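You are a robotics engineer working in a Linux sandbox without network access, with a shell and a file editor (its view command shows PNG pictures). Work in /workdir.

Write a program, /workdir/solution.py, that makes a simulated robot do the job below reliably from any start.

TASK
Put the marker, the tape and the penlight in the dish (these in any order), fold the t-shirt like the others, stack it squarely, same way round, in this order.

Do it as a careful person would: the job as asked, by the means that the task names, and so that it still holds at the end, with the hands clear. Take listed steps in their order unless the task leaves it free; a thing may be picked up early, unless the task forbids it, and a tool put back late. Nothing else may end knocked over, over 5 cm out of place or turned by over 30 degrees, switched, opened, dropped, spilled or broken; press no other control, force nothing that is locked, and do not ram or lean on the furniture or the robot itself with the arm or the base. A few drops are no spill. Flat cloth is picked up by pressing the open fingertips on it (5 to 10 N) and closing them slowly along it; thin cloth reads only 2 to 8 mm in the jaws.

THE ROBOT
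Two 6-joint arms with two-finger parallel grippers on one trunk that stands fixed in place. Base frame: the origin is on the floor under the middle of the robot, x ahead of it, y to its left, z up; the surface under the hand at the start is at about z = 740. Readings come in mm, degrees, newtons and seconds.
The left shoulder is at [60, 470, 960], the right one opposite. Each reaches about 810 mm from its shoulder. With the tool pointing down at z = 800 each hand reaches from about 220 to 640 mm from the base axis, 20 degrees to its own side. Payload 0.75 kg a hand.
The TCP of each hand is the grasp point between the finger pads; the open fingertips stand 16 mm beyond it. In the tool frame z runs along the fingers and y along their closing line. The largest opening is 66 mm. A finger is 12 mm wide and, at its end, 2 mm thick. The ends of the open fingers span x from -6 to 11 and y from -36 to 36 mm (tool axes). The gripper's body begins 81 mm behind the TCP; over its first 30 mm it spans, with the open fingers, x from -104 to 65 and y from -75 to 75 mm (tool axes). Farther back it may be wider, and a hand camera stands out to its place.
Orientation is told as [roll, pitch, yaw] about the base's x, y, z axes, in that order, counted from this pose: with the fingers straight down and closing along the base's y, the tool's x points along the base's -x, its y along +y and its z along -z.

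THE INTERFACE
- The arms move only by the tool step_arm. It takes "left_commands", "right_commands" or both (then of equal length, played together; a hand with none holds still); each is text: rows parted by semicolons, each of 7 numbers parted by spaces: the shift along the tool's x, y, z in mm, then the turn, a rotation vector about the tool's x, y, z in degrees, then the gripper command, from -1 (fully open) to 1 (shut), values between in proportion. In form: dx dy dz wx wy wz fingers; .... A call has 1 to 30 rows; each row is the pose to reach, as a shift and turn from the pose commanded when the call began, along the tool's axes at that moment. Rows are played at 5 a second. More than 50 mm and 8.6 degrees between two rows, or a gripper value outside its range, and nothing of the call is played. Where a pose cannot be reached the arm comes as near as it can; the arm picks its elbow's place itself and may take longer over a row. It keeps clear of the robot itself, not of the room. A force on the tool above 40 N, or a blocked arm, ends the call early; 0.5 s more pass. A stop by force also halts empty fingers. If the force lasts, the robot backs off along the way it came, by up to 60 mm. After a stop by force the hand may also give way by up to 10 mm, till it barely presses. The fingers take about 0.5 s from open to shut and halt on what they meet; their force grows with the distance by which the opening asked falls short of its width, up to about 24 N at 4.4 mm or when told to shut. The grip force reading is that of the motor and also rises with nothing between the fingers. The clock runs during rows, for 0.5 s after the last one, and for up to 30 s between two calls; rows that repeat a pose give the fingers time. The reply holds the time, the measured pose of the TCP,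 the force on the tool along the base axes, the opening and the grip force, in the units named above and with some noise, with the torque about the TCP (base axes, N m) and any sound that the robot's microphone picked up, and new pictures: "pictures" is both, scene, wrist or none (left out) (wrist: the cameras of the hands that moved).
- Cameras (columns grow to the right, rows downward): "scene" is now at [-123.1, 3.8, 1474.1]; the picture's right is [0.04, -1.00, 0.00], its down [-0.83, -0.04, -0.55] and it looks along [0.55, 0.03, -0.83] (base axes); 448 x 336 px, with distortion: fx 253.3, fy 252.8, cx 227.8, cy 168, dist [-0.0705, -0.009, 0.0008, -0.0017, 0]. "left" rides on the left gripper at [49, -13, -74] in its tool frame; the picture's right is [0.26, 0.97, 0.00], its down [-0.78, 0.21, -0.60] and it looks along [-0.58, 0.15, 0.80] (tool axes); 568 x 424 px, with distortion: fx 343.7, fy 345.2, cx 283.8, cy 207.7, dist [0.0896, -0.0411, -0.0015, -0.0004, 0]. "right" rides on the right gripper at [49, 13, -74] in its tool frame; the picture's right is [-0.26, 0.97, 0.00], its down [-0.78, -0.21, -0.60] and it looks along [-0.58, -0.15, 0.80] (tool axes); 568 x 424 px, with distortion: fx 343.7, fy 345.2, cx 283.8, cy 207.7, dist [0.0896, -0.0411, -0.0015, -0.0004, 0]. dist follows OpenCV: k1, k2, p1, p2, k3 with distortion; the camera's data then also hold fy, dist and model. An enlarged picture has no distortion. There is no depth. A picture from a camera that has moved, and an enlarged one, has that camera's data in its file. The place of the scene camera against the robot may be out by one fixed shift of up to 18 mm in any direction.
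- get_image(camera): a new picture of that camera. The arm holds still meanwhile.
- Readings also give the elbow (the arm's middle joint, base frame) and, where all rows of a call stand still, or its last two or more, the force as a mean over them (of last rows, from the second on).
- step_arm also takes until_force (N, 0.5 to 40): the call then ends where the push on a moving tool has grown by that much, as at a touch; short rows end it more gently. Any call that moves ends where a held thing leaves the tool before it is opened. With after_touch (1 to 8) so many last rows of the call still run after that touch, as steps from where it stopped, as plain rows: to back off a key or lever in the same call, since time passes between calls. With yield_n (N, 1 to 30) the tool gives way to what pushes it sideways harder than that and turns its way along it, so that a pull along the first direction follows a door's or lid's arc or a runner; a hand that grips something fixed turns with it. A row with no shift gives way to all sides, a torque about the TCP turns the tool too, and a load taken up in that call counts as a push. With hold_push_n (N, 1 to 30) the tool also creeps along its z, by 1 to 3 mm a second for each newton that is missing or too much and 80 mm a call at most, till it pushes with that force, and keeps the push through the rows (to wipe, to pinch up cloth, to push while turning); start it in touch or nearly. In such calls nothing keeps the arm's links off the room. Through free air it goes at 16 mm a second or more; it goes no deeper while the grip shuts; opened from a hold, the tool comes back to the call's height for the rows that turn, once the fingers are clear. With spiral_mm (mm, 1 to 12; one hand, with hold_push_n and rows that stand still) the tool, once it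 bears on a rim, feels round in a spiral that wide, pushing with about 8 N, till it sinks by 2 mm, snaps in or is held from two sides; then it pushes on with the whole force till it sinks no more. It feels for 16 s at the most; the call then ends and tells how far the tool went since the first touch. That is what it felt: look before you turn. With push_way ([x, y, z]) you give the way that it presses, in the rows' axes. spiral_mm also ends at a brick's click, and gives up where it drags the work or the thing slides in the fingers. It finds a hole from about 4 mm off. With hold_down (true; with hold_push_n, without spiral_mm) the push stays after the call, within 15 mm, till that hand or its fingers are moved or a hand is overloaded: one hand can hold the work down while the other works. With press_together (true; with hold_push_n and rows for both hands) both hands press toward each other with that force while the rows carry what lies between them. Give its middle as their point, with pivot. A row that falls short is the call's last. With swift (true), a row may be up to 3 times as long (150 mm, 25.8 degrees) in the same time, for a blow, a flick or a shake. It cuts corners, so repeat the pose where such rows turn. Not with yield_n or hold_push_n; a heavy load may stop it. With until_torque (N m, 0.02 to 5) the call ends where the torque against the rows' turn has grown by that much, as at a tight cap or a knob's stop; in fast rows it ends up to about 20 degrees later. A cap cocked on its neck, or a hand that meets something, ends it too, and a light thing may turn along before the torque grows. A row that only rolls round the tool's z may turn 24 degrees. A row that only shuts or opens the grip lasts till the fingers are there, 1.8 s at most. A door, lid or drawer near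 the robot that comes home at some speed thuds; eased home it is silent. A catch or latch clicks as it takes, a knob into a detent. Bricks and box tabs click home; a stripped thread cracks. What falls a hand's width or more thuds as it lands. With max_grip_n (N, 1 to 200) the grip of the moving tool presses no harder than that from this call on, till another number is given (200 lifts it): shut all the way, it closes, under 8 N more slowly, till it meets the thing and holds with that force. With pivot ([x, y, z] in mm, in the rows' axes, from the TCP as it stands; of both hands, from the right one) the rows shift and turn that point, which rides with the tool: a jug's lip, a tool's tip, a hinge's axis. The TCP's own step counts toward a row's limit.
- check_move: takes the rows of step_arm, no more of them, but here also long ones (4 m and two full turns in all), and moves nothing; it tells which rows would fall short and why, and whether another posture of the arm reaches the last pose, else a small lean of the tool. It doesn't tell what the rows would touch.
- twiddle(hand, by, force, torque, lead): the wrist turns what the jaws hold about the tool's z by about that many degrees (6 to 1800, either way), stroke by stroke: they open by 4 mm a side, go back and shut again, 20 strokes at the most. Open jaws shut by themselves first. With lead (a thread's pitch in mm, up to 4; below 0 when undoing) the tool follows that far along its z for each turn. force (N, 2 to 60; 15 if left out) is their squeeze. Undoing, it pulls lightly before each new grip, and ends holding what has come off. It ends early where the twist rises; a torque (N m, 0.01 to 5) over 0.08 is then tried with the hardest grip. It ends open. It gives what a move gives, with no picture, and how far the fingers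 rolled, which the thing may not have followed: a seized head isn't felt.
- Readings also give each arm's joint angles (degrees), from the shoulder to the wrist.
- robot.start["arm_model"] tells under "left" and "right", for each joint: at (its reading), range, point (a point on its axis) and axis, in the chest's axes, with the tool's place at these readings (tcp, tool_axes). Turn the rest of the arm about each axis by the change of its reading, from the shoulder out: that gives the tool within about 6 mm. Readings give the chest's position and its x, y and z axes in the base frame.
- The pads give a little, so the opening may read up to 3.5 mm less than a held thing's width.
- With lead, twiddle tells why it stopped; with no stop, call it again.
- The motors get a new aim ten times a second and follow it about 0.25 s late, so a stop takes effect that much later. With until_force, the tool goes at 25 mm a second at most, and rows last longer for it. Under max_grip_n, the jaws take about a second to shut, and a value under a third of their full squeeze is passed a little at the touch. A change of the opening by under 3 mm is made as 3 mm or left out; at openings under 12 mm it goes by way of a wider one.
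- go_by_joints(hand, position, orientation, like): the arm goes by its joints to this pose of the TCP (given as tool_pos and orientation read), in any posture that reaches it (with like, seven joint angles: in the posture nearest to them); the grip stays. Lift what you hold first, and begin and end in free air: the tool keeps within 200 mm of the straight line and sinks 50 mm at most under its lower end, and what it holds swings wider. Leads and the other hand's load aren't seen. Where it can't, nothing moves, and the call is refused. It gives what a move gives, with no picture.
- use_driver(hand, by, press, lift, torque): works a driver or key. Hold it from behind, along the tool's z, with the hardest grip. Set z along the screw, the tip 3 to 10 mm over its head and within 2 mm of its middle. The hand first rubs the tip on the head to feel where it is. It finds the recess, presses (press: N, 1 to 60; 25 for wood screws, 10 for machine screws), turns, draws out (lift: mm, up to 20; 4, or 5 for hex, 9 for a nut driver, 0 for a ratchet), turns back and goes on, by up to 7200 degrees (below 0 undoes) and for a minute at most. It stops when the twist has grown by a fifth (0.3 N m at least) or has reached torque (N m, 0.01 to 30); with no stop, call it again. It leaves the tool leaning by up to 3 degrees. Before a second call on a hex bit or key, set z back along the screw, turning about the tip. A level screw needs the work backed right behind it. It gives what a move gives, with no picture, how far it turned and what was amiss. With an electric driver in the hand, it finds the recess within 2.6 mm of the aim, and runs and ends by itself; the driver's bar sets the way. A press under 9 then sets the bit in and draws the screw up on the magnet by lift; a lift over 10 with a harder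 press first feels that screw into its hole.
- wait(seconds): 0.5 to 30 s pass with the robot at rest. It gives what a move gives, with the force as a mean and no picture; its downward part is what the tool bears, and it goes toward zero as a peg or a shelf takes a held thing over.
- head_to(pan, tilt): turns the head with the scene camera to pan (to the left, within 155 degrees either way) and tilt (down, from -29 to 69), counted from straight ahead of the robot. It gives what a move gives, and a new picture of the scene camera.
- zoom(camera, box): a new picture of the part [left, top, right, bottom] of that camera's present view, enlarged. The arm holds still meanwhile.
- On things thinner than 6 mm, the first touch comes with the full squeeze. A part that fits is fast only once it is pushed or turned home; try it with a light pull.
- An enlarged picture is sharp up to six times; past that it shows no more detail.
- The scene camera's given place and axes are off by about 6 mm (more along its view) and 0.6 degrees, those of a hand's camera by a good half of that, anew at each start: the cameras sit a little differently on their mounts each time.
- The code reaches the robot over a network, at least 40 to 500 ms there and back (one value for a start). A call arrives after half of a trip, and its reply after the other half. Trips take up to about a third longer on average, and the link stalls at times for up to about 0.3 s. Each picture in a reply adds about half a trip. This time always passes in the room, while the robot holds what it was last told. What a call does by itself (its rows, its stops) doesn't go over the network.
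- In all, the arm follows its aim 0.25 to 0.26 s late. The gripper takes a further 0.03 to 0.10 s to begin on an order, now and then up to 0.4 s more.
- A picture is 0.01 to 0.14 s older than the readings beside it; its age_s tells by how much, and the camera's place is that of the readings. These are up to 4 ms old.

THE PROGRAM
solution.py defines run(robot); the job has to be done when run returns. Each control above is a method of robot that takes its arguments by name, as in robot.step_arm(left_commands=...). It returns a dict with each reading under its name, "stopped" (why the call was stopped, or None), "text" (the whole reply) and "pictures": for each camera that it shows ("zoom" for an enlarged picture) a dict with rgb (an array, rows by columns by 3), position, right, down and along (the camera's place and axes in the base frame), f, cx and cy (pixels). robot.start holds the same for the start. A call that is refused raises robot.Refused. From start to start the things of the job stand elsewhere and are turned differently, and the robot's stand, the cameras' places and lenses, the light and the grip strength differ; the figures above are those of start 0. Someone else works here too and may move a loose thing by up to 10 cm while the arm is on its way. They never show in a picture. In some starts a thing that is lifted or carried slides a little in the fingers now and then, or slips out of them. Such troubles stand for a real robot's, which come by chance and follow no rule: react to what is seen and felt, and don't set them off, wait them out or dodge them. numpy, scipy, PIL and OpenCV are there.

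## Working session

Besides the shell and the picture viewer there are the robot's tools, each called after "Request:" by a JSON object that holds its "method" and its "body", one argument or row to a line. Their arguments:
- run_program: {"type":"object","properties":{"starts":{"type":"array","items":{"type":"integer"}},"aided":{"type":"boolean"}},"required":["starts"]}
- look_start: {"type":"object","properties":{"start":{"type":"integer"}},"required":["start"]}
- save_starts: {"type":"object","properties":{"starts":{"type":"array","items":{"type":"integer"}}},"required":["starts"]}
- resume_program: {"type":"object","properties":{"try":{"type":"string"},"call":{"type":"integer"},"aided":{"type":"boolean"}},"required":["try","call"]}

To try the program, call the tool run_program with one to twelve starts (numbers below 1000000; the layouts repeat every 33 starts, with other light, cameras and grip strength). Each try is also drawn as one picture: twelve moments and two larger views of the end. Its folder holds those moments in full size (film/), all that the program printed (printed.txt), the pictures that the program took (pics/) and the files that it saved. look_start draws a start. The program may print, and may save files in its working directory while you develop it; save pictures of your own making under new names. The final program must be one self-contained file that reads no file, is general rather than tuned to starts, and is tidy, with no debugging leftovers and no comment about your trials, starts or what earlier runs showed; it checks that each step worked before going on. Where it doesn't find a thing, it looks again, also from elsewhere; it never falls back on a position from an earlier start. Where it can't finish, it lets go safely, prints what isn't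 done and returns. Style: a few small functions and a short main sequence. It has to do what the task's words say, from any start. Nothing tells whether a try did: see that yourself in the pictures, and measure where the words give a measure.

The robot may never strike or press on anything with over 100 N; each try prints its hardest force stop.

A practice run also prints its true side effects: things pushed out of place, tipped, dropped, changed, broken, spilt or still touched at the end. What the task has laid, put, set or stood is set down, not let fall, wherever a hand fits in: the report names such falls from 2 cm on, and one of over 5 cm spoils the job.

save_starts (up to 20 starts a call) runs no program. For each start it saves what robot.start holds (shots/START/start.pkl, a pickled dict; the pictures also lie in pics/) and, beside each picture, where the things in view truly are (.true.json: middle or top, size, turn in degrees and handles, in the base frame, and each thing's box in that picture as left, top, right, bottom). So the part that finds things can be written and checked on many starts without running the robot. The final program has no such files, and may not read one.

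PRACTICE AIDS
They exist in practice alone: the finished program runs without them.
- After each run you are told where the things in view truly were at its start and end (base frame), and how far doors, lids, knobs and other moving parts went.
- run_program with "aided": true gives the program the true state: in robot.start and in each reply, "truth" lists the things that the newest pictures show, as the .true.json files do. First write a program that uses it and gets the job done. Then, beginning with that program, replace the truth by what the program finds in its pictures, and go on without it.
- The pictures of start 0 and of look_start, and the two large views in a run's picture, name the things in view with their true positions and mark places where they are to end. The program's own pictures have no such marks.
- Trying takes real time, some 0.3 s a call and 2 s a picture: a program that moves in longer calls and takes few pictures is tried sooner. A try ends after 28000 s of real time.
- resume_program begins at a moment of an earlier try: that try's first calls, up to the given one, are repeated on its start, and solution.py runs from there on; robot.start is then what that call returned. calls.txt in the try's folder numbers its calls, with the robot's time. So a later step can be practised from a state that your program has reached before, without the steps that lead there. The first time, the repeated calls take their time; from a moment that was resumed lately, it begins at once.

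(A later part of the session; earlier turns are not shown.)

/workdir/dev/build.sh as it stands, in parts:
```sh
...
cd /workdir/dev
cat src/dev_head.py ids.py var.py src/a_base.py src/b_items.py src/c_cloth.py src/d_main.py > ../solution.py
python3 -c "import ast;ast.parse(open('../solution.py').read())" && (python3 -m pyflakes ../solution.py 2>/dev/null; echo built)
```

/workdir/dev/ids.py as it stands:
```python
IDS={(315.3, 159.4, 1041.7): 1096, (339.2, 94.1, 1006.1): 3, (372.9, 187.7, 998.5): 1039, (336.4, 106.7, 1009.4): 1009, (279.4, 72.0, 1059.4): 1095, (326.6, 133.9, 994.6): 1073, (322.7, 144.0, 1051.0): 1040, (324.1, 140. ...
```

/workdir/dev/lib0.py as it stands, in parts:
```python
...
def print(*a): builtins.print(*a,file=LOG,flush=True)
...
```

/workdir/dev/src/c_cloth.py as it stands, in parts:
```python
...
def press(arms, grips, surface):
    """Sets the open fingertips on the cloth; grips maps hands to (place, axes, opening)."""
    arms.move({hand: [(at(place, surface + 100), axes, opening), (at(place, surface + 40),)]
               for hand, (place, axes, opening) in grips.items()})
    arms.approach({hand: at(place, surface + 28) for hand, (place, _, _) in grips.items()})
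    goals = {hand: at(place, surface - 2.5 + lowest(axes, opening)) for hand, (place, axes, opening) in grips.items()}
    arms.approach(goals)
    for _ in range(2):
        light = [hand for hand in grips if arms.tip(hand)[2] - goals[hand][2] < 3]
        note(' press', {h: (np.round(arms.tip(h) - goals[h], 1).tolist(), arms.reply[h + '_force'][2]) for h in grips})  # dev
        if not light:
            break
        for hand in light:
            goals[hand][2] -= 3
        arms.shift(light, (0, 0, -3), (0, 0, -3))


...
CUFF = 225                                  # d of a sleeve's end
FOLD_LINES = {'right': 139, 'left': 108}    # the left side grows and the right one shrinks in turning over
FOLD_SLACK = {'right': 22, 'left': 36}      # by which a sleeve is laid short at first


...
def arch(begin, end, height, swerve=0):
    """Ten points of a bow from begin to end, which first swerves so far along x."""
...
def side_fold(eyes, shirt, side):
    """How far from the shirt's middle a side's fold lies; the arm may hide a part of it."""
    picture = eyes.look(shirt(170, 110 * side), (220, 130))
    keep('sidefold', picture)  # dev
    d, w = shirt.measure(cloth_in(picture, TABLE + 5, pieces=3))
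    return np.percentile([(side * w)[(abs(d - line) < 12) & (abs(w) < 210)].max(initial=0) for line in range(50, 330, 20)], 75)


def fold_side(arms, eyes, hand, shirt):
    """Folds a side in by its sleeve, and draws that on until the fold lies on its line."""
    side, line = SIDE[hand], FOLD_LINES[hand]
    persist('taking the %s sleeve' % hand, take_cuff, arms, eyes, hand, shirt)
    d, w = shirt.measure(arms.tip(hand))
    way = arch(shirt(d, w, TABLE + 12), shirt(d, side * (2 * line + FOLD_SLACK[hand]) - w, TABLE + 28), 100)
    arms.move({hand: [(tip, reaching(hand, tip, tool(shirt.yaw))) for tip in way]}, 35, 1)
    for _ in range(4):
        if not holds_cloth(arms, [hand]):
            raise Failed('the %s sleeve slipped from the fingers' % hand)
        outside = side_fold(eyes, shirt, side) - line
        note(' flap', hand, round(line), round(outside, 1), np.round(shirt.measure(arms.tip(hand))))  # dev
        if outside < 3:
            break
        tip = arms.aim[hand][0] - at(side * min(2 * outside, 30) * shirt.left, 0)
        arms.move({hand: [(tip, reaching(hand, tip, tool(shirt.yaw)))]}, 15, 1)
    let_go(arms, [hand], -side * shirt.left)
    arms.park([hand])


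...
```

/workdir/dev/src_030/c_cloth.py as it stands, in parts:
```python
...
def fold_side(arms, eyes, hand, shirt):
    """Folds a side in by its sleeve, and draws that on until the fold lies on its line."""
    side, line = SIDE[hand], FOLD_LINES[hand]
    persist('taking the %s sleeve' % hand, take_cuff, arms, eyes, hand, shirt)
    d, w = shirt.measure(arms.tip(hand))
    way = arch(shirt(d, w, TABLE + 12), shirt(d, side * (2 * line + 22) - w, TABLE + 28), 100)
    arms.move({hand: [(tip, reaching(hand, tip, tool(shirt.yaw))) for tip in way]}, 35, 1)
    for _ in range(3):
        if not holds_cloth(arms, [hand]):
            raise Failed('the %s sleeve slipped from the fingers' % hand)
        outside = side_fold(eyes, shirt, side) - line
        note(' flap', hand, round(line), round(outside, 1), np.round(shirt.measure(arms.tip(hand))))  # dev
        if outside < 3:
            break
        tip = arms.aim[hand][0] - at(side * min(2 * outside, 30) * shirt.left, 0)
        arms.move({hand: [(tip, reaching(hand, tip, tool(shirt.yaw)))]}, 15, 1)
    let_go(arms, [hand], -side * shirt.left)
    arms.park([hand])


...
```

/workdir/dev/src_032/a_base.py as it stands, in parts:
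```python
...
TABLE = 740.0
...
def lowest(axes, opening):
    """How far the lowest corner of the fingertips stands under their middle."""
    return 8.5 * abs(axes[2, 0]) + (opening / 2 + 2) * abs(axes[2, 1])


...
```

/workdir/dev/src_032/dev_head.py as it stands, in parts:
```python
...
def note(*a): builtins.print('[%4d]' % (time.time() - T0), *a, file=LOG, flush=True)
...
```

View /workdir/dev/out/b.png

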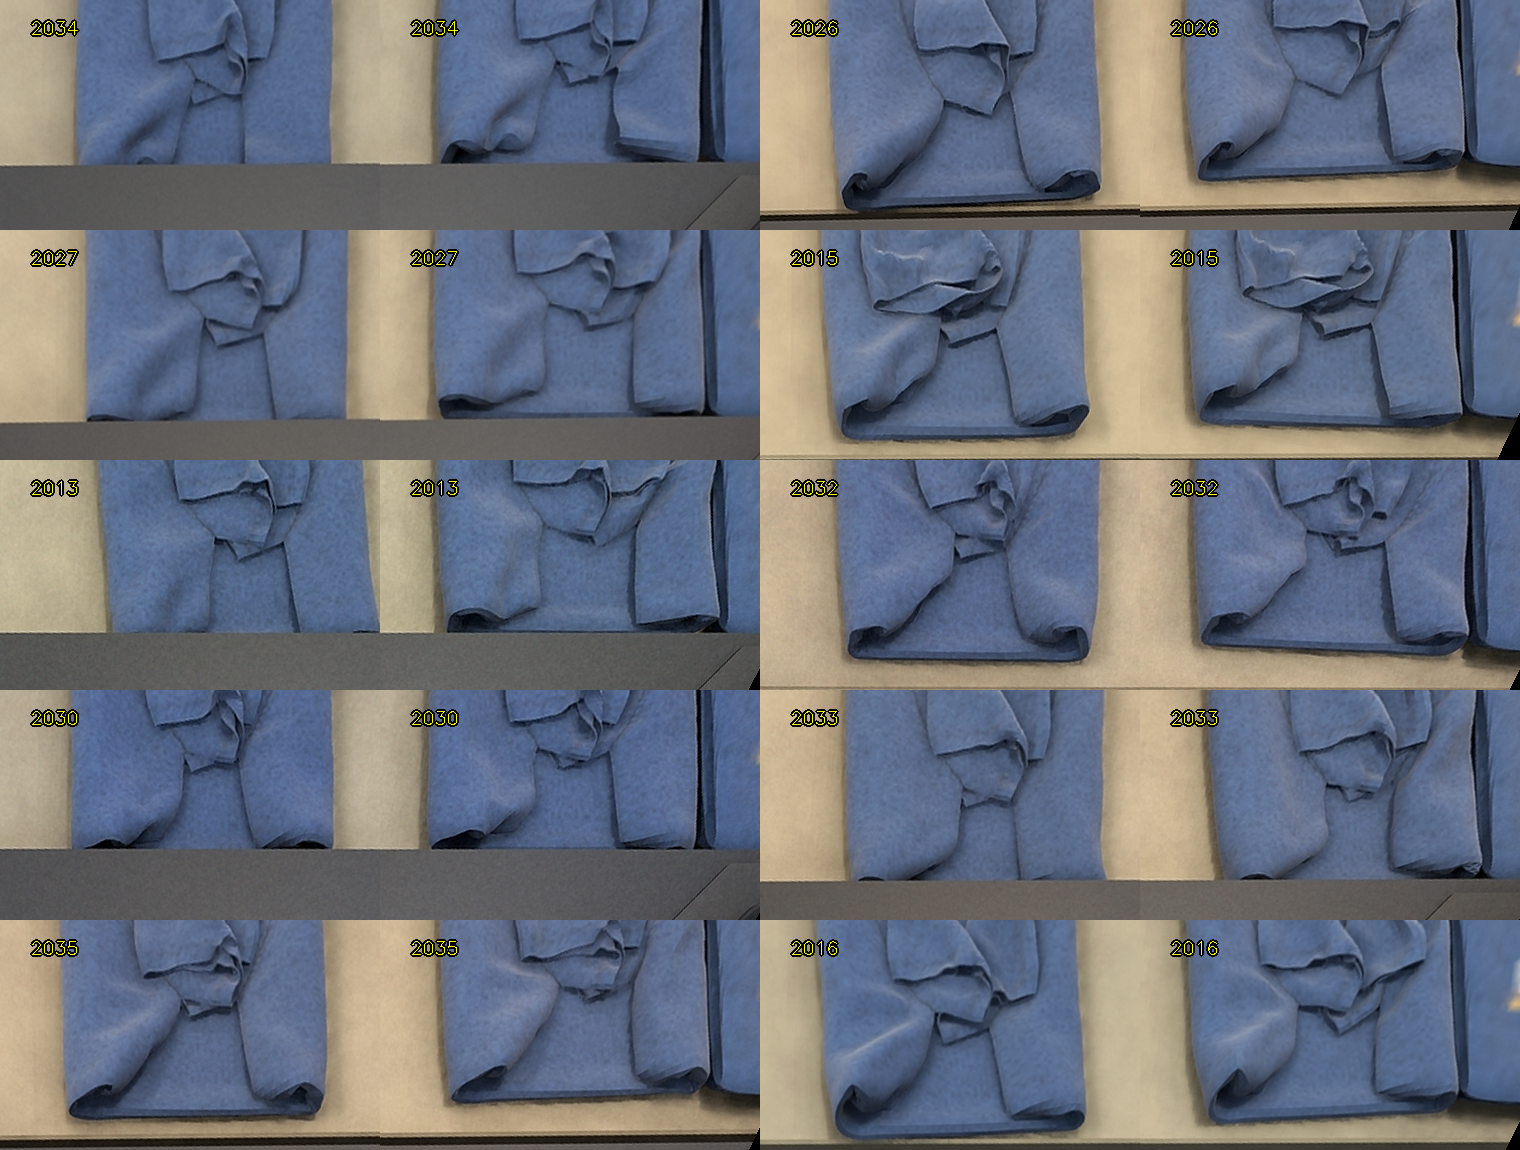

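```bash
cd /workdir/dev; cat > cr.py <<'E'
import glob,re,numpy as np,sys
rows=[]
for d in sorted(sum((glob.glob(f'../runs/{r}_start*') for r in sys.argv[1].split(',')),[])):
    t=open(d+'/log.txt').read()
    f=re.findall(r' fold (-?\d+) turned (-?[\d.]+)',t); pk=re.findall(r' packet \[(.*?)\] (\d+)',t)
    L=re.findall(r' side 1 insets \[(.*?)\]',t); R=re.findall(r' side -1 insets \[(.*?)\]',t)
    if not(f and L and pk): continue
    g=lambda s:[int(x) for x in s.split(',')]
    p=g(pk[-1][0]); L0,L1,R0,R1=g(L[0]),g(L[-1]),g(R[0]),g(R[-1])
    rows.append([float(f[-1][1]),int(f[-1][0])-int(pk[-1][1]),p[5]-p[3],p[2]-p[0],p[2]-p[5],L0[4]-L0[1],L0[4],L1[4],L1[4]-L1[2],R0[4],R0[0],L1[4]+R1[4]])
    print(d[8:].ljust(14),rows[-1])
a=np.array(rows); n='turn short rtaper ltaper nearw flare0 L0 L1 flare1 R0near R0far nearsum'.split()
print(n); print(np.round(a.mean(0),1)); print(np.round(a.std(0),1)); print(np.round(np.corrcoef(a.T)[:5],2))
E
python3 cr.py 021,022,024,030; for r in 021 022 024 030; do grep -h -E "^(DRAW_GRIP|OVERLAP|TURN_GRIP|FOLD_LINES)" src_$r/*.py | cut -c1-50 | tr '\n' ';'; echo; done
```

```text
021_start14    [-2.0, 1, -21, -5, 280, -19, -42, -38, -27, 31, 22, -43]
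021_start16    [0.4, 1, 6, -6, 267, 3, -27, -14, 3, 10, 32, -27]
021_start23    [0.8, 1, -2, -7, 261, 2, -14, -14, 2, 13, 64, -2]
021_start24    [-2.1, 1, 3, -3, 256, -7, -28, -19, -2, 23, 57, -11]
021_start25    [-2.0, 1, -7, -4, 273, 9, -42, -42, 3, 32, 14, -10]
021_start26    [-2.5, 0, 1, 2, 262, -11, -24, -6, -2, 27, 48, -8]
021_start27    [-0.8, 2, -23, 0, 280, -20, -45, -34, -6, 19, 39, -44]
021_start29    [-1.9, 2, -21, -8, 270, -2, -20, -12, 4, 11, 36, -1]
021_start31    [-1.2, 2, -2, -4, 258, -13, -33, -7, 3, 17, 29, -25]
021_start4     [-0.2, 4, -7, -5, 255, -12, -18, -8, -2, 11, 19, -1]
022_start0     [2.7, 0, 5, -3, 246, 2, -7, -4, -4, 14, 34, 2]
022_start13    [-1.6, 1, -1, 4, 259, -19, -23, -1, -8, 28, 30, 3]
022_start18    [3.6, 2, 9, -7, 244, 22, -8, -8, 9, 39, 46, -1]
022_start20    [-0.5, -1, -2, -4, 243, 1, -1, 0, -5, 18, 37, 14]
022_start21    [-0.9, 1, -4, -6, 246, -78, 3, 3, -77, 6, 13, 9]
022_start25    [-1.6, -1, -1, -3, 252, -78, -13, -12, -81, 21, 14, -11]
022_start28    [4.0, 2, 4, -8, 237, 3, -20, -1, 6, 47, 41, 2]
022_start30    [-1.7, 0, -3, 7, 264, 0, -26, 1, 9, 27, 42, -2]
022_start32    [-4.2, 0, 2, 3, 250, -10, -19, -13, -6, 24, 12, -13]
022_start6     [-1.2, -1, -2, 1, 247, -11, -17, -9, 3, 24, 21, -4]
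022_start7     [2.0, 0, 5, -3, 256, -6, -24, -6, 1, 27, 52, -3]
024_start33    [-0.3, 1, -2, -5, 254, -3, -15, -2, 3, 22, 26, -2]
024_start35    [-0.8, 4, 0, -4, 255, -3, -24, -13, -3, 32, 12, -19]
024_start36    [3.8, -4, 2, -8, 255, -5, -12, 6, 11, 28, 64, 10]
024_start37    [0.8, 0, -2, -14, 240, 2, -4, 4, 1, 10, 12, 16]
024_start38    [2.2, 0, 9, -10, 239, 9, -13, -6, 2, 10, 50, 6]
024_start39    [-2.8, 6, 0, -5, 250, -4, -10, -7, 0, 11, 27, 5]
024_start40    [-2.6, 4, 5, -3, 253, -8, -17, -8, 0, 20, 60, -3]
024_start41    [0.4, 1, 4, -9, 249, 0, -12, -6, 2, 20, 55, 0]
024_start42    [-0.3, 1, 3, 1, 258, 0, -13, -8, -2, 17, 29, -9]
024_start43    [-1.4, 7, -11, -14, 255, 3, -12, -7, 1, 13, 22, 2]
024_start44    [-0.5, 1, -4, -7, 244, -12, -12, -9, -9, 13, 12, 5]
030_start1002  [3.6, -3, 5, 3, 250, -2, -5, 14, 4, 45, 10, 17]
030_start1003  [-0.8, 1, -3, 0, 260, -1, -10, -8, -10, 25, 11, -5]
030_start1004  [0.4, 1, -6, -6, 255, 6, -16, -13, -4, 12, 30, 0]
030_start1007  [-1.1, 3, -7, -4, 257, -14, -29, -8, -3, 18, 29, -10]
030_start1008  [1.0, 2, 4, -3, 251, 5, -11, -7, 1, 13, 26, 6]
030_start1010  [-0.6, 1, -4, -4, 240, -6, -2, 1, -10, 13, 30, 12]
030_start1022  [-3.3, 4, -7, 3, 259, -1, -8, -10, 0, 21, 14, -11]
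030_start1030  [-0.2, 1, 3, 1, 256, -3, -18, -2, 5, 24, 42, 3]
030_start1046  [0.5, 0, 7, -6, 247, -1, -6, -1, 2, 14, 47, 10]
030_start1061  [1.7, 0, 5, -5, 250, 5, -12, -3, 5, 24, 32, 2]
030_start1073  [-0.7, 2, 0, -8, 254, -2, -9, -6, 0, 16, 29, 0]
030_start34    [-3.3, 4, -9, -4, 238, -27, -24, 4, -13, 27, 11, 0]
['turn', 'short', 'rtaper', 'ltaper', 'nearw', 'flare0', 'L0', 'L1', 'flare1', 'R0near', 'R0far', 'nearsum']
[ -0.3   1.2  -1.6  -3.9 254.   -7.  -16.9  -7.7  -4.4  20.8  31.4  -3.2]
[ 2.   2.   7.2  4.4  9.9 17.8 10.6 10.3 17.5  9.2 15.6 12.9]
[[ 1.   -0.44  0.47 -0.33 -0.33  0.34  0.32  0.36  0.26  0.24  0.33  0.37]
 [-0.44  1.   -0.31 -0.21  0.07  0.07 -0.15 -0.22  0.06 -0.23 -0.19 -0.21]
 [ 0.47 -0.31  1.    0.03 -0.57  0.26  0.45  0.49  0.2   0.15  0.32  0.45]
 [-0.33 -0.21  0.03  1.    0.29 -0.13 -0.23 -0.01 -0.01  0.36 -0.12 -0.22]
 [-0.33  0.07 -0.57  0.29  1.   -0.01 -0.71 -0.7   0.04  0.04  0.05 -0.72]]


FOLD_LINES = {'right': 139, 'left': 109}    # the ;DRAW_GRIP = 183     # d of the grip that draws the;TURN_GRIP = 192     # of the grip that turns it ov;OVERLAP = 7         # of the shirt on the pile's e;
FOLD_LINES = {'right': 139, 'left': 109}    # the ;DRAW_GRIP = 183     # d of the grip that draws the;TURN_GRIP = 192     # of the grip that turns it ov;OVERLAP = 7         # of the shirt on the pile's e;
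```

```bash
cd /workdir; for d in runs/021_* runs/022_* runs/024_* runs/030_*; do grep -B1 -A2 "passed its limit" $d/log.txt | cut -c8-130 | sed "s|^|${d:5} |"; done | cut -c1-150; echo; grep -h " press " runs/030_*/log.txt | cut -c8-120 | awk '{print}' | head -70
```

```text
021_start23  press {'left': ([2.1, -1.4, 5.4], 18.4), 'right': ([1.1, 0.3, 5.2], 32.0)}
021_start23 STOP 194.3 stopped in row 1 (right hand): the force on the tool passed its limit at 56 N (the readings are from after the s
021_start23  pinch {'left': 4.0, 'right': 2.8} t 195.3
021_start23  neck [607. -72.] 33 430 [595.0, -71.0, 742.0]
022_start13  set [312. 483.] 4 [16.2 -5.9  6.4] 29.1
022_start13 STOP 67.1 stopped in row 1 (left hand): the force on the tool passed its limit at 40 N (the readings are from after the sto
022_start13 pick right tape [ 529. -295.] 86 (array([ 528., -295.]), 89, 26) {'centre': [529.0, -296.0, 753.0], 'yaw': -92.0}
022_start13  jaws [-1.  0. -0.]
022_start13 
022_start13  lifted True 51.3
022_start13 STOP 111.5 stopped in row 3 (left hand): the force on the tool passed its limit at 44 N (the readings are from after the st
022_start13  set [395. 469.] 4 [ -2.8 -20.1  10.5] 51.3
022_start13 pick right marker [ 393. -310.] 149 (array([ 393., -311.]), 150, 20) {'centre': [394.0, -311.0, 751.0], 'yaw': -31.0}
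022_start20  press {'left': ([1.8, -1.1, 4.2], 11.7), 'right': ([-0.8, -1.1, 3.4], 28.3)}
022_start20 STOP 190.4 stopped in row 1 (right hand): the force on the tool passed its limit at 52 N (the readings are from after the s
022_start20  pinch {'left': 3.4, 'right': 3.4} t 191.4
022_start20  neck [ 598. -119.] 27 430 [586.0, -119.0, 742.0]
024_start35  held 4.0
024_start35 STOP 340.6 stopped in row 3 (right hand): the force on the tool passed its limit at 40 N (the readings are from after the s
024_start35  side -1 insets [2, -3, -5, -10, -6] near,far [ 7. -8.]
024_start35  side 1 insets [-8, -6, -10, -12, -13] near,far [ -9. -12.]
030_start1010  hem 66 {'left': array([265.,  88., 740.]), 'right': array([ 280., -305.,  740.])} [[18, 3, 0, 103, 0, 73, -71], [18, 2, 0,
030_start1010 STOP 186.2 stopped in row 4 (right hand): the force on the tool passed its limit at 40 N (the readings are from after the s
030_start1010  press {'left': ([1.2, -0.2, 4.5], 4.0), 'right': ([-0.3, 0.4, 3.6], 4.0)}
030_start1010  pinch {'left': 2.8, 'right': 2.5} t 188.9
030_start1046  hem 69 {'left': array([272., 142., 740.]), 'right': array([ 280., -251.,  740.])} [[18, 2, 0, 105, 0, 73, -71], [18, 3, 0,
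030_start1046 STOP 200.5 stopped in row 4 (right hand): the force on the tool passed its limit at 40 N (the readings are from after the s
030_start1046  press {'left': ([1.3, -1.8, 6.1], 3.4), 'right': ([0.5, 0.2, 5.5], 4.0)}
030_start1046  pinch {'left': 3.0, 'right': 2.6} t 202.8

 press {'left': ([0.8, -0.7, 3.6], 6.8)}
 press {'left': ([2.6, -2.1, 4.8], 21.0), 'right': ([1.1, 0.6, 4.4], 16.8)}
 press {'right': ([2.3, -0.2, 4.2], 19.9)}
 press {'left': ([2.1, -0.7, 4.8], 15.5)}
 press {'right': ([3.4, 2.5, 11.7], 16.8)}
 press {'right': ([0.4, -0.6, 3.1], 11.2)}
 press {'left': ([1.2, -0.6, 3.4], 12.1)}
 press {'left': ([1.7, -1.1, 4.1], 17.4), 'right': ([1.3, -0.5, 4.0], 13.3)}
 press {'right': ([2.4, 0.8, 4.4], 18.7)}
 press {'left': ([1.5, -0.3, 4.4], 19.1)}
 press {'right': ([5.0, 4.4, 10.8], 15.5)}
 press {'right': ([-1.1, -1.0, 2.5], 10.1)}
 press {'right': ([-0.1, -1.0, 5.8], 15.6)}
 press {'left': ([1.3, -2.2, 7.8], 26.4), 'right': ([-0.5, -1.7, 0.7], 4.2)}
 press {'left': ([1.4, -2.3, 7.8], 26.9), 'right': ([-0.4, -1.7, 2.9], 12.4)}
 press {'left': ([1.2, -1.0, 6.2], 24.2), 'right': ([1.5, 0.6, 3.4], 16.0)}
 press {'right': ([1.2, -0.0, 4.1], 18.3)}
 press {'left': ([3.8, -2.3, 6.4], 20.5)}
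 press {'right': ([2.3, 0.7, 8.7], 15.7)}
 press {'right': ([-0.1, -0.6, 1.2], 8.8)}
 press {'right': ([-0.0, -0.5, 4.2], 10.3)}
 press {'left': ([0.5, -3.3, 3.0], 13.2), 'right': ([-1.0, -0.9, 4.9], 21.5)}
 press {'left': ([0.6, -3.3, 5.7], 19.5), 'right': ([-0.9, -0.8, 4.9], 23.0)}
 press {'left': ([2.0, -0.2, 3.7], 12.6), 'right': ([1.6, 0.9, 4.4], 18.7)}
 press {'right': ([2.2, 1.5, 5.0], 23.5)}
 press {'left': ([1.3, -0.7, 4.3], 15.7)}
 press {'right': ([4.4, 3.3, 11.6], 22.2)}
 press {'right': ([-1.2, -1.0, 3.0], 11.2)}
 press {'right': ([-1.1, -0.8, 5.8], 16.3)}
 press {'left': ([-0.7, -0.9, 1.3], 6.6), 'right': ([0.4, -0.6, 1.7], 9.4)}
 press {'left': ([-0.4, -1.1, 3.8], 13.8), 'right': ([0.7, -0.3, 4.5], 15.9)}
 press {'left': ([0.6, -2.0, 4.7], 16.9), 'right': ([2.3, 1.7, 4.5], 16.7)}
 press {'right': ([1.0, 1.0, 4.0], 12.9)}
 press {'left': ([1.1, -1.5, 4.5], 16.4)}
 press {'right': ([2.4, 1.4, 10.9], 17.4)}
 press {'right': ([0.5, -1.5, 2.4], 11.5)}
 press {'right': ([0.7, -1.4, 5.3], 14.0)}
 press {'left': ([0.2, -2.8, 5.9], 14.3), 'right': ([0.4, -0.6, 4.9], 28.8)}
 press {'left': ([1.2, -0.2, 4.5], 4.0), 'right': ([-0.3, 0.4, 3.6], 4.0)}
 press {'right': ([3.6, 1.0, 4.6], 23.8)}
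 press {'left': ([0.9, -1.3, 5.3], 8.9)}
 press {'right': ([3.4, 1.9, 9.2], 22.4)}
 press {'right': ([0.0, 0.9, 2.0], 10.0)}
 press {'right': ([0.1, 1.1, 4.9], 14.9)}
 press {'left': ([0.7, -1.3, 3.9], 14.0)}
 press {'left': ([1.8, -0.9, 3.9], 12.6), 'right': ([1.4, 1.3, 4.3], 11.8)}
 press {'right': ([1.4, 0.5, 3.6], 10.9)}
 press {'left': ([1.5, -1.2, 4.4], 19.3)}
 press {'right': ([3.5, 0.8, 9.2], 15.1)}
 press {'right': ([0.9, -1.2, 3.6], 6.2)}
 press {'left': ([0.8, -3.5, 4.4], 15.8), 'right': ([1.0, 2.9, 6.7], 20.4)}
 press {'left': ([1.7, -1.5, 4.3], 18.5), 'right': ([0.1, -0.6, 5.4], 23.8)}
 press {'right': ([1.3, 0.9, 5.9], 22.5)}
 press {'left': ([1.2, -1.0, 4.6], 19.7)}
 press {'right': ([4.1, 4.6, 14.6], 21.6)}
 press {'right': ([-0.6, -0.3, 3.3], 10.8)}
 press {'left': ([0.9, -2.5, 6.2], 20.4), 'right': ([1.8, 1.8, 6.7], 24.5)}
 press {'left': ([1.3, -1.8, 6.1], 3.4), 'right': ([0.5, 0.2, 5.5], 4.0)}
 press {'right': ([2.8, 1.2, 4.9], 25.4)}
 press {'left': ([1.4, -2.1, 6.1], 18.9)}
 press {'right': ([5.5, 4.2, 13.1], 23.7)}
 press {'right': ([1.3, 0.1, 3.0], 9.2)}
 press {'right': ([1.5, 0.3, 5.8], 13.4)}
 press {'left': ([0.5, -0.8, 2.4], 8.1), 'right': ([0.6, -0.4, 1.7], 5.8)}
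 press {'left': ([0.6, -1.2, 5.1], 15.6), 'right': ([0.5, -0.5, 4.0], 16.7)}
 press {'left': ([0.7, -1.4, 4.2], 13.4), 'right': ([1.3, 0.4, 3.4], 17.8)}
 press {'right': ([2.7, 0.6, 3.7], 17.3)}
 press {'left': ([0.2, -0.3, 3.9], 16.1)}
 press {'right': ([3.2, 2.3, 10.5], 21.5)}
 press {'right': ([0.6, -0.5, 1.3], 3.1)}
```

```bash
cd /workdir/dev; python3 - <<'E'
def sub(f,a,b):
    s=open(f).read(); assert s.count(a)==1,(a,s.count(a)); open(f,'w').write(s.replace(a,b))
c='src/c_cloth.py'
sub(c,"""FOLD_LINES = {'right': 139, 'left': 108}    # the left side grows and the right one shrinks in turning over
FOLD_SLACK = {'right': 22, 'left': 36}      # by which a sleeve is laid short at first
""","""FOLD_LINES = {'right': 138, 'left': 106}    # the left side grows and the right one shrinks in turning over
FOLD_SLACK = {'right': 22, 'left': 36}      # by which a sleeve is laid short at first
FOLD_SLANT = {'right': 15, 'left': 0}       # and toward the neck, which keeps the fold's near end from flaring
""")
sub(c,"shirt(d, side * (2 * line + FOLD_SLACK[hand]) - w, TABLE + 28), 100)","end, 100)")
sub(c,"    way = arch(shirt(d, w, TABLE + 12), end, 100)","    end = shirt(d - FOLD_SLANT[hand], side * (2 * line + FOLD_SLACK[hand]) - w, TABLE + 28)\n    way = arch(shirt(d, w, TABLE + 12), end, 100)")
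sub(c,"""    return np.percentile([(side * w)""","""    note(' along', [int((side * w)[(abs(d - line) < 12) & (abs(w) < 210)].max(initial=0)) for line in range(50, 350, 40)])  # dev
    return np.percentile([(side * w)""")
sub(c,"surface - 2.5 + lowest(axes, opening)","surface - 0.5 + lowest(axes, opening)")
sub(c,"""    for _ in range(2):
        light = [""","""    for _ in range(3):
        light = [""")
E
cat > var.py <<'E'
VAR={s:dict(FOLD_SLANT={'right':v,'left':0}) for v,ss in ((10,(1013,1016,1019,1055)),(22,(1014,1017,1020,1011)),(34,(1015,1018,1021,1025))) for s in ss}
E
./build.sh; python3 mock.py 2 | tail -2; cp -r src src_033; grep -c . ids.py; python3 -c "
exec(open('ids.py').read()); print(sorted(IDS.values())[-105:][:10], len(IDS))"
```

```text
built
Stopped, as an edge of the t-shirt lies 56 mm from the pile's. Not made sure of: stacking it squarely, putting the full dish back.
2 152 235.70000000000007
1
[40, 41, 42, 43, 44, 1000, 1001, 1002, 1003, 1004] 145
```

Request:
{"method": "run_program", "body": {
  "starts": [1013,1016,1019,1055,1014,1017,1020,1011,1015,1018,1021,1025],
  "aided": true
}}

```text
start 1013: the program ran to its end; ended at 392 s after 284 calls; force stops 0; side effects: none; picture: runs/033_start1013/film.png
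truly, at the start (base frame, mm): marker middle [297.0, -334.0, 751.0], turned -24.0 degrees; dish top [292.0, 337.0, 744.0], turned -87.0 degrees; tape middle [429.0, -359.0, 753.0], turned -105.0 degrees; penlight middle [433.0, 276.0, 749.0], turned -62.0 degrees; work t-shirt middle [490.0, -58.0, 750.0], its own corners (two of the hem, then the upper outer ends) [[252.0, -292.0, 742.0], [181.0, 175.0, 750.0], [569.0, 280.0, 747.0], [679.0, -398.0, 744.0]], the middle of its top edge [723.0, -59.0, 742.0], 73% lying open; dish middle [292.0, 337.0, 755.0], turned -87.0 degrees
truly, at the end (base frame, mm): marker middle [288.0, 295.0, 755.0], turned 179.0 degrees; dish top [286.0, 334.0, 744.0], turned -89.0 degrees; tape middle [340.0, 341.0, 757.0], turned -3.0 degrees; penlight middle [257.0, 371.0, 753.0], turned -1.0 degrees; work t-shirt middle [364.0, -582.0, 793.0], its own corners (two of the hem, then the upper outer ends) [[475.0, -464.0, 791.0], [486.0, -687.0, 787.0], [394.0, -537.0, 784.0], [354.0, -506.0, 780.0]], the middle of its top edge [544.0, -586.0, 781.0], 28% lying open; folded t-shirt middle [382.0, -586.0, 769.0], turned -88.0 degrees; folded t-shirt middle [400.0, -591.0, 749.0], turned -91.0 degrees
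The job is done.

start 1016: the program ran to its end; ended at 394 s after 293 calls; force stops 1, the hardest at 47 N; side effects: none; picture: runs/033_start1016/film.png
truly, at the start (base frame, mm): marker middle [328.0, -330.0, 751.0], turned 0.0 degrees; dish top [303.0, 278.0, 744.0], turned -97.0 degrees; tape middle [451.0, -357.0, 753.0], turned -76.0 degrees; penlight middle [481.0, 327.0, 749.0], turned -32.0 degrees; work t-shirt middle [490.0, -58.0, 750.0], its own corners (two of the hem, then the upper outer ends) [[252.0, -292.0, 742.0], [181.0, 175.0, 750.0], [569.0, 280.0, 747.0], [679.0, -398.0, 744.0]], the middle of its top edge [723.0, -59.0, 742.0], 73% lying open; dish middle [303.0, 278.0, 755.0], turned -97.0 degrees
truly, at the end (base frame, mm): marker middle [313.0, 237.0, 755.0], turned -168.0 degrees; dish top [314.0, 277.0, 744.0], turned -87.0 degrees; tape middle [366.0, 285.0, 757.0], turned 5.0 degrees; penlight middle [282.0, 310.0, 753.0], turned 10.0 degrees; work t-shirt middle [365.0, -580.0, 792.0], its own corners (two of the hem, then the upper outer ends) [[472.0, -453.0, 802.0], [468.0, -690.0, 788.0], [412.0, -542.0, 789.0], [362.0, -508.0, 780.0]], the middle of its top edge [542.0, -586.0, 781.0], 28% lying open; folded t-shirt middle [382.0, -585.0, 769.0], turned -88.0 degrees; folded t-shirt middle [400.0, -591.0, 749.0], turned -91.0 degrees
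The job is done.

start 1019: the program ran to its end; ended at 391 s after 288 calls; force stops 0; side effects: none; picture: runs/033_start1019/film.png
truly, at the start (base frame, mm): marker middle [322.0, -353.0, 751.0], turned -1.0 degrees; dish top [368.0, 297.0, 744.0], turned -85.0 degrees; tape middle [475.0, -369.0, 753.0], turned -109.0 degrees; penlight middle [623.0, 391.0, 749.0], turned 97.0 degrees; work t-shirt middle [490.0, -58.0, 750.0], its own corners (two of the hem, then the upper outer ends) [[252.0, -292.0, 742.0], [181.0, 175.0, 750.0], [569.0, 280.0, 747.0], [679.0, -398.0, 744.0]], the middle of its top edge [723.0, -59.0, 742.0], 73% lying open; dish middle [368.0, 297.0, 755.0], turned -85.0 degrees
truly, at the end (base frame, mm): marker middle [369.0, 259.0, 755.0], turned -171.0 degrees; dish top [371.0, 297.0, 744.0], turned -82.0 degrees; tape middle [417.0, 314.0, 757.0], turned 7.0 degrees; penlight middle [335.0, 330.0, 753.0], turned -170.0 degrees; work t-shirt middle [369.0, -583.0, 792.0], its own corners (two of the hem, then the upper outer ends) [[481.0, -459.0, 798.0], [481.0, -693.0, 795.0], [384.0, -558.0, 784.0], [365.0, -531.0, 789.0]], the middle of its top edge [557.0, -582.0, 781.0], 30% lying open; folded t-shirt middle [381.0, -585.0, 769.0], turned -89.0 degrees; folded t-shirt middle [399.0, -591.0, 749.0], turned -91.0 degrees
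The job is done.

start 1055: the program ran to its end; ended at 355 s after 295 calls; force stops 0; side effects: none; picture: runs/033_start1055/film.png
truly, at the start (base frame, mm): marker middle [324.0, -318.0, 751.0], turned -9.0 degrees; dish top [347.0, 354.0, 744.0], turned -94.0 degrees; tape middle [542.0, -317.0, 753.0], turned -118.0 degrees; penlight middle [563.0, 443.0, 749.0], turned 156.0 degrees; work t-shirt middle [540.0, -8.0, 750.0], its own corners (two of the hem, then the upper outer ends) [[302.0, -242.0, 742.0], [231.0, 225.0, 750.0], [619.0, 330.0, 747.0], [729.0, -348.0, 744.0]], the middle of its top edge [773.0, -9.0, 742.0], 73% lying open; folded t-shirt middle [432.0, -536.0, 769.0], turned -89.0 degrees; folded t-shirt middle [450.0, -543.0, 749.0], turned -91.0 degrees; dish middle [347.0, 354.0, 755.0], turned -94.0 degrees
truly, at the end (base frame, mm): marker middle [341.0, 329.0, 755.0], turned -173.0 degrees; dish top [349.0, 362.0, 744.0], turned -88.0 degrees; tape middle [395.0, 376.0, 757.0], turned 4.0 degrees; penlight middle [330.0, 406.0, 753.0], turned -169.0 degrees; work t-shirt middle [424.0, -542.0, 792.0], its own corners (two of the hem, then the upper outer ends) [[548.0, -425.0, 801.0], [540.0, -634.0, 788.0], [463.0, -479.0, 783.0], [430.0, -489.0, 786.0]], the middle of its top edge [614.0, -548.0, 781.0], 29% lying open; folded t-shirt middle [432.0, -536.0, 769.0], turned -89.0 degrees; folded t-shirt middle [450.0, -542.0, 749.0], turned -91.0 degrees
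The job is done.

start 1014: the program ran to its end; ended at 376 s after 312 calls; force stops 0; side effects: none; picture: runs/033_start1014/film.png
truly, at the start (base frame, mm): marker middle [272.0, -314.0, 751.0], turned 12.0 degrees; dish top [309.0, 366.0, 744.0], turned -91.0 degrees; tape middle [461.0, -319.0, 753.0], turned -104.0 degrees; penlight middle [492.0, 413.0, 749.0], turned -72.0 degrees; work t-shirt middle [490.0, -8.0, 750.0], its own corners (two of the hem, then the upper outer ends) [[252.0, -242.0, 742.0], [181.0, 225.0, 750.0], [569.0, 330.0, 747.0], [679.0, -348.0, 744.0]], the middle of its top edge [723.0, -9.0, 742.0], 73% lying open; dish middle [309.0, 366.0, 755.0], turned -91.0 degrees
truly, at the end (base frame, mm): marker middle [311.0, 323.0, 753.0], turned -178.0 degrees; dish top [308.0, 365.0, 744.0], turned -90.0 degrees; tape middle [362.0, 367.0, 757.0], turned -1.0 degrees; penlight middle [278.0, 401.0, 753.0], turned 1.0 degrees; work t-shirt middle [372.0, -536.0, 793.0], its own corners (two of the hem, then the upper outer ends) [[483.0, -414.0, 800.0], [488.0, -647.0, 789.0], [368.0, -504.0, 784.0], [373.0, -465.0, 780.0]], the middle of its top edge [557.0, -541.0, 781.0], 28% lying open; folded t-shirt middle [382.0, -536.0, 769.0], turned -89.0 degrees; folded t-shirt middle [400.0, -542.0, 749.0], turned -91.0 degrees; dish middle [308.0, 365.0, 755.0], turned -90.0 degrees
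The job is done.

start 1017: the program ran to its end; ended at 474 s after 294 calls; force stops 0; side effects: none; picture: runs/033_start1017/film.png
truly, at the start (base frame, mm): marker middle [333.0, -275.0, 751.0], turned 17.0 degrees; dish top [350.0, 395.0, 744.0], turned -97.0 degrees; tape middle [544.0, -314.0, 753.0], turned -70.0 degrees; penlight middle [548.0, 397.0, 749.0], turned -135.0 degrees; work t-shirt middle [540.0, -8.0, 750.0], its own corners (two of the hem, then the upper outer ends) [[302.0, -242.0, 742.0], [231.0, 225.0, 750.0], [619.0, 330.0, 747.0], [729.0, -348.0, 744.0]], the middle of its top edge [773.0, -9.0, 742.0], 73% lying open; folded t-shirt middle [432.0, -536.0, 769.0], turned -89.0 degrees; folded t-shirt middle [450.0, -543.0, 749.0], turned -91.0 degrees; dish middle [350.0, 395.0, 755.0], turned -97.0 degrees
truly, at the end (base frame, mm): marker middle [350.0, 352.0, 755.0], turned 177.0 degrees; dish top [352.0, 391.0, 744.0], turned -95.0 degrees; tape middle [405.0, 391.0, 757.0], turned 176.0 degrees; penlight middle [329.0, 433.0, 753.0], turned -180.0 degrees; work t-shirt middle [424.0, -537.0, 793.0], its own corners (two of the hem, then the upper outer ends) [[501.0, -439.0, 798.0], [529.0, -644.0, 789.0], [435.0, -510.0, 784.0], [428.0, -479.0, 782.0]], the middle of its top edge [604.0, -542.0, 781.0], 28% lying open; folded t-shirt middle [432.0, -535.0, 769.0], turned -89.0 degrees; folded t-shirt middle [450.0, -542.0, 749.0], turned -91.0 degrees; dish middle [352.0, 391.0, 755.0], turned -95.0 degrees
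The job is done.

start 1020: the program ran to its end; ended at 376 s after 301 calls; force stops 0; side effects: none; picture: runs/033_start1020/film.png
truly, at the start (base frame, mm): marker middle [314.0, -325.0, 751.0], turned 2.0 degrees; dish top [372.0, 361.0, 744.0], turned -88.0 degrees; tape middle [524.0, -290.0, 753.0], turned -70.0 degrees; penlight middle [582.0, 442.0, 749.0], turned -80.0 degrees; work t-shirt middle [540.0, -8.0, 750.0], its own corners (two of the hem, then the upper outer ends) [[302.0, -242.0, 742.0], [231.0, 225.0, 750.0], [619.0, 330.0, 747.0], [729.0, -348.0, 744.0]], the middle of its top edge [773.0, -9.0, 742.0], 73% lying open; dish middle [372.0, 361.0, 755.0], turned -88.0 degrees; folded t-shirt middle [432.0, -536.0, 769.0], turned -89.0 degrees; folded t-shirt middle [450.0, -543.0, 749.0], turned -91.0 degrees
truly, at the end (base frame, mm): marker middle [375.0, 333.0, 755.0], turned -168.0 degrees; dish top [375.0, 369.0, 744.0], turned -83.0 degrees; tape middle [425.0, 387.0, 757.0], turned 12.0 degrees; penlight middle [347.0, 408.0, 753.0], turned 16.0 degrees; work t-shirt middle [416.0, -532.0, 793.0], its own corners (two of the hem, then the upper outer ends) [[541.0, -416.0, 799.0], [518.0, -632.0, 789.0], [454.0, -487.0, 782.0], [418.0, -484.0, 787.0]], the middle of its top edge [599.0, -537.0, 781.0], 28% lying open; folded t-shirt middle [432.0, -535.0, 769.0], turned -89.0 degrees; folded t-shirt middle [450.0, -542.0, 749.0], turned -91.0 degrees; dish middle [375.0, 369.0, 755.0], turned -83.0 degrees
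The job is done.

start 1011: the program ran to its end; ended at 489 s after 327 calls; force stops 0; side effects: none; picture: runs/033_start1011/film.png
truly, at the start (base frame, mm): marker middle [312.0, -365.0, 751.0], turned 13.0 degrees; dish top [324.0, 351.0, 744.0], turned -91.0 degrees; tape middle [426.0, -337.0, 753.0], turned -95.0 degrees; penlight middle [521.0, 339.0, 749.0], turned 162.0 degrees; work t-shirt middle [490.0, -58.0, 750.0], its own corners (two of the hem, then the upper outer ends) [[252.0, -292.0, 742.0], [181.0, 175.0, 750.0], [569.0, 280.0, 747.0], [679.0, -398.0, 744.0]], the middle of its top edge [723.0, -59.0, 742.0], 73% lying open; dish middle [324.0, 351.0, 755.0], turned -91.0 degrees
truly, at the end (base frame, mm): marker middle [305.0, 314.0, 753.0], turned 167.0 degrees; dish top [316.0, 351.0, 744.0], turned -97.0 degrees; tape middle [368.0, 354.0, 757.0], turned -12.0 degrees; penlight middle [290.0, 392.0, 753.0], turned 169.0 degrees; work t-shirt middle [375.0, -595.0, 792.0], its own corners (two of the hem, then the upper outer ends) [[494.0, -470.0, 797.0], [462.0, -680.0, 789.0], [413.0, -515.0, 780.0], [374.0, -533.0, 785.0]], the middle of its top edge [569.0, -593.0, 779.0], 29% lying open; folded t-shirt middle [379.0, -581.0, 769.0], turned -87.0 degrees; folded t-shirt middle [398.0, -588.0, 749.0], turned -90.0 degrees; dish middle [316.0, 351.0, 755.0], turned -97.0 degrees
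The job is done.

start 1015: the program ran to its end; ended at 380 s after 292 calls; force stops 0; side effects: none; picture: runs/033_start1015/film.png
truly, at the start (base frame, mm): marker middle [290.0, -348.0, 751.0], turned -24.0 degrees; dish top [303.0, 329.0, 744.0], turned -79.0 degrees; tape middle [474.0, -357.0, 753.0], turned -89.0 degrees; penlight middle [563.0, 376.0, 749.0], turned 133.0 degrees; work t-shirt middle [490.0, -58.0, 750.0], its own corners (two of the hem, then the upper outer ends) [[252.0, -292.0, 742.0], [181.0, 175.0, 750.0], [569.0, 280.0, 747.0], [679.0, -398.0, 744.0]], the middle of its top edge [723.0, -59.0, 742.0], 73% lying open; dish middle [303.0, 329.0, 755.0], turned -79.0 degrees
truly, at the end (base frame, mm): marker middle [312.0, 291.0, 755.0], turned -167.0 degrees; dish top [304.0, 330.0, 744.0], turned -78.0 degrees; tape middle [355.0, 347.0, 757.0], turned 12.0 degrees; penlight middle [269.0, 360.0, 753.0], turned -170.0 degrees; work t-shirt middle [384.0, -594.0, 792.0], its own corners (two of the hem, then the upper outer ends) [[510.0, -489.0, 800.0], [492.0, -692.0, 786.0], [408.0, -554.0, 793.0], [395.0, -527.0, 794.0]], the middle of its top edge [572.0, -593.0, 777.0], 28% lying open; folded t-shirt middle [382.0, -586.0, 769.0], turned -89.0 degrees; folded t-shirt middle [400.0, -592.0, 749.0], turned -91.0 degrees
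Stopped, as an edge of the t-shirt lies 28 mm from the pile's. Not made sure of: stacking it squarely, putting the full dish back.

start 1018: the program ran to its end; ended at 432 s after 354 calls; force stops 0; side effects: none; picture: runs/033_start1018/film.png
truly, at the start (base frame, mm): marker middle [353.0, -338.0, 751.0], turned -4.0 degrees; dish top [384.0, 344.0, 744.0], turned -91.0 degrees; tape middle [480.0, -342.0, 753.0], turned -43.0 degrees; penlight middle [647.0, 404.0, 749.0], turned 83.0 degrees; work t-shirt middle [540.0, -58.0, 750.0], its own corners (two of the hem, then the upper outer ends) [[302.0, -292.0, 742.0], [231.0, 175.0, 750.0], [619.0, 280.0, 747.0], [729.0, -398.0, 744.0]], the middle of its top edge [773.0, -59.0, 742.0], 73% lying open
truly, at the end (base frame, mm): marker middle [363.0, 299.0, 753.0], turned 172.0 degrees; dish top [372.0, 339.0, 744.0], turned -95.0 degrees; tape middle [419.0, 341.0, 757.0], turned 172.0 degrees; penlight middle [344.0, 379.0, 753.0], turned -175.0 degrees; work t-shirt middle [422.0, -591.0, 792.0], its own corners (two of the hem, then the upper outer ends) [[537.0, -480.0, 794.0], [534.0, -694.0, 789.0], [462.0, -530.0, 787.0], [437.0, -550.0, 786.0]], the middle of its top edge [614.0, -583.0, 781.0], 29% lying open; folded t-shirt middle [432.0, -585.0, 769.0], turned -89.0 degrees; folded t-shirt middle [450.0, -591.0, 749.0], turned -91.0 degrees
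The job is done.

start 1021: the program ran to its end; ended at 395 s after 300 calls; force stops 0; side effects: none; picture: runs/033_start1021/film.png
truly, at the start (base frame, mm): marker middle [343.0, -342.0, 751.0], turned -14.0 degrees; dish top [316.0, 268.0, 744.0], turned -87.0 degrees; tape middle [471.0, -341.0, 753.0], turned -57.0 degrees; penlight middle [506.0, 422.0, 749.0], turned 139.0 degrees; work t-shirt middle [490.0, -58.0, 750.0], its own corners (two of the hem, then the upper outer ends) [[252.0, -292.0, 742.0], [181.0, 175.0, 750.0], [569.0, 280.0, 747.0], [679.0, -398.0, 744.0]], the middle of its top edge [723.0, -59.0, 742.0], 73% lying open; dish middle [316.0, 268.0, 755.0], turned -87.0 degrees
truly, at the end (base frame, mm): marker middle [303.0, 228.0, 755.0], turned 174.0 degrees; dish top [306.0, 268.0, 744.0], turned -92.0 degrees; tape middle [353.0, 271.0, 757.0], turned 171.0 degrees; penlight middle [280.0, 309.0, 753.0], turned 164.0 degrees; work t-shirt middle [384.0, -592.0, 793.0], its own corners (two of the hem, then the upper outer ends) [[498.0, -482.0, 791.0], [495.0, -691.0, 790.0], [412.0, -549.0, 786.0], [389.0, -541.0, 790.0]], the middle of its top edge [568.0, -586.0, 781.0], 27% lying open; folded t-shirt middle [382.0, -586.0, 769.0], turned -89.0 degrees; folded t-shirt middle [400.0, -592.0, 749.0], turned -91.0 degrees
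The job is done.

start 1025: the program ran to its end; ended at 357 s after 299 calls; force stops 0; side effects: none; picture: runs/033_start1025/film.png
truly, at the start (base frame, mm): marker middle [390.0, -339.0, 751.0], turned 3.0 degrees; dish top [413.0, 285.0, 744.0], turned -76.0 degrees; tape middle [511.0, -370.0, 753.0], turned -51.0 degrees; penlight middle [606.0, 350.0, 749.0], turned 158.0 degrees; work t-shirt middle [590.0, -58.0, 750.0], its own corners (two of the hem, then the upper outer ends) [[352.0, -292.0, 742.0], [281.0, 175.0, 750.0], [669.0, 280.0, 747.0], [779.0, -398.0, 744.0]], the middle of its top edge [823.0, -59.0, 742.0], 73% lying open; dish middle [413.0, 285.0, 755.0], turned -76.0 degrees
truly, at the end (base frame, mm): marker middle [411.0, 252.0, 755.0], turned -171.0 degrees; dish top [409.0, 291.0, 744.0], turned -78.0 degrees; tape middle [460.0, 309.0, 757.0], turned -168.0 degrees; penlight middle [375.0, 325.0, 753.0], turned -168.0 degrees; work t-shirt middle [474.0, -587.0, 793.0], its own corners (two of the hem, then the upper outer ends) [[596.0, -482.0, 797.0], [579.0, -674.0, 786.0], [487.0, -556.0, 784.0], [484.0, -541.0, 789.0]], the middle of its top edge [662.0, -583.0, 781.0], 28% lying open; folded t-shirt middle [482.0, -586.0, 769.0], turned -89.0 degrees; folded t-shirt middle [500.0, -592.0, 749.0], turned -91.0 degrees
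The job is done.
```

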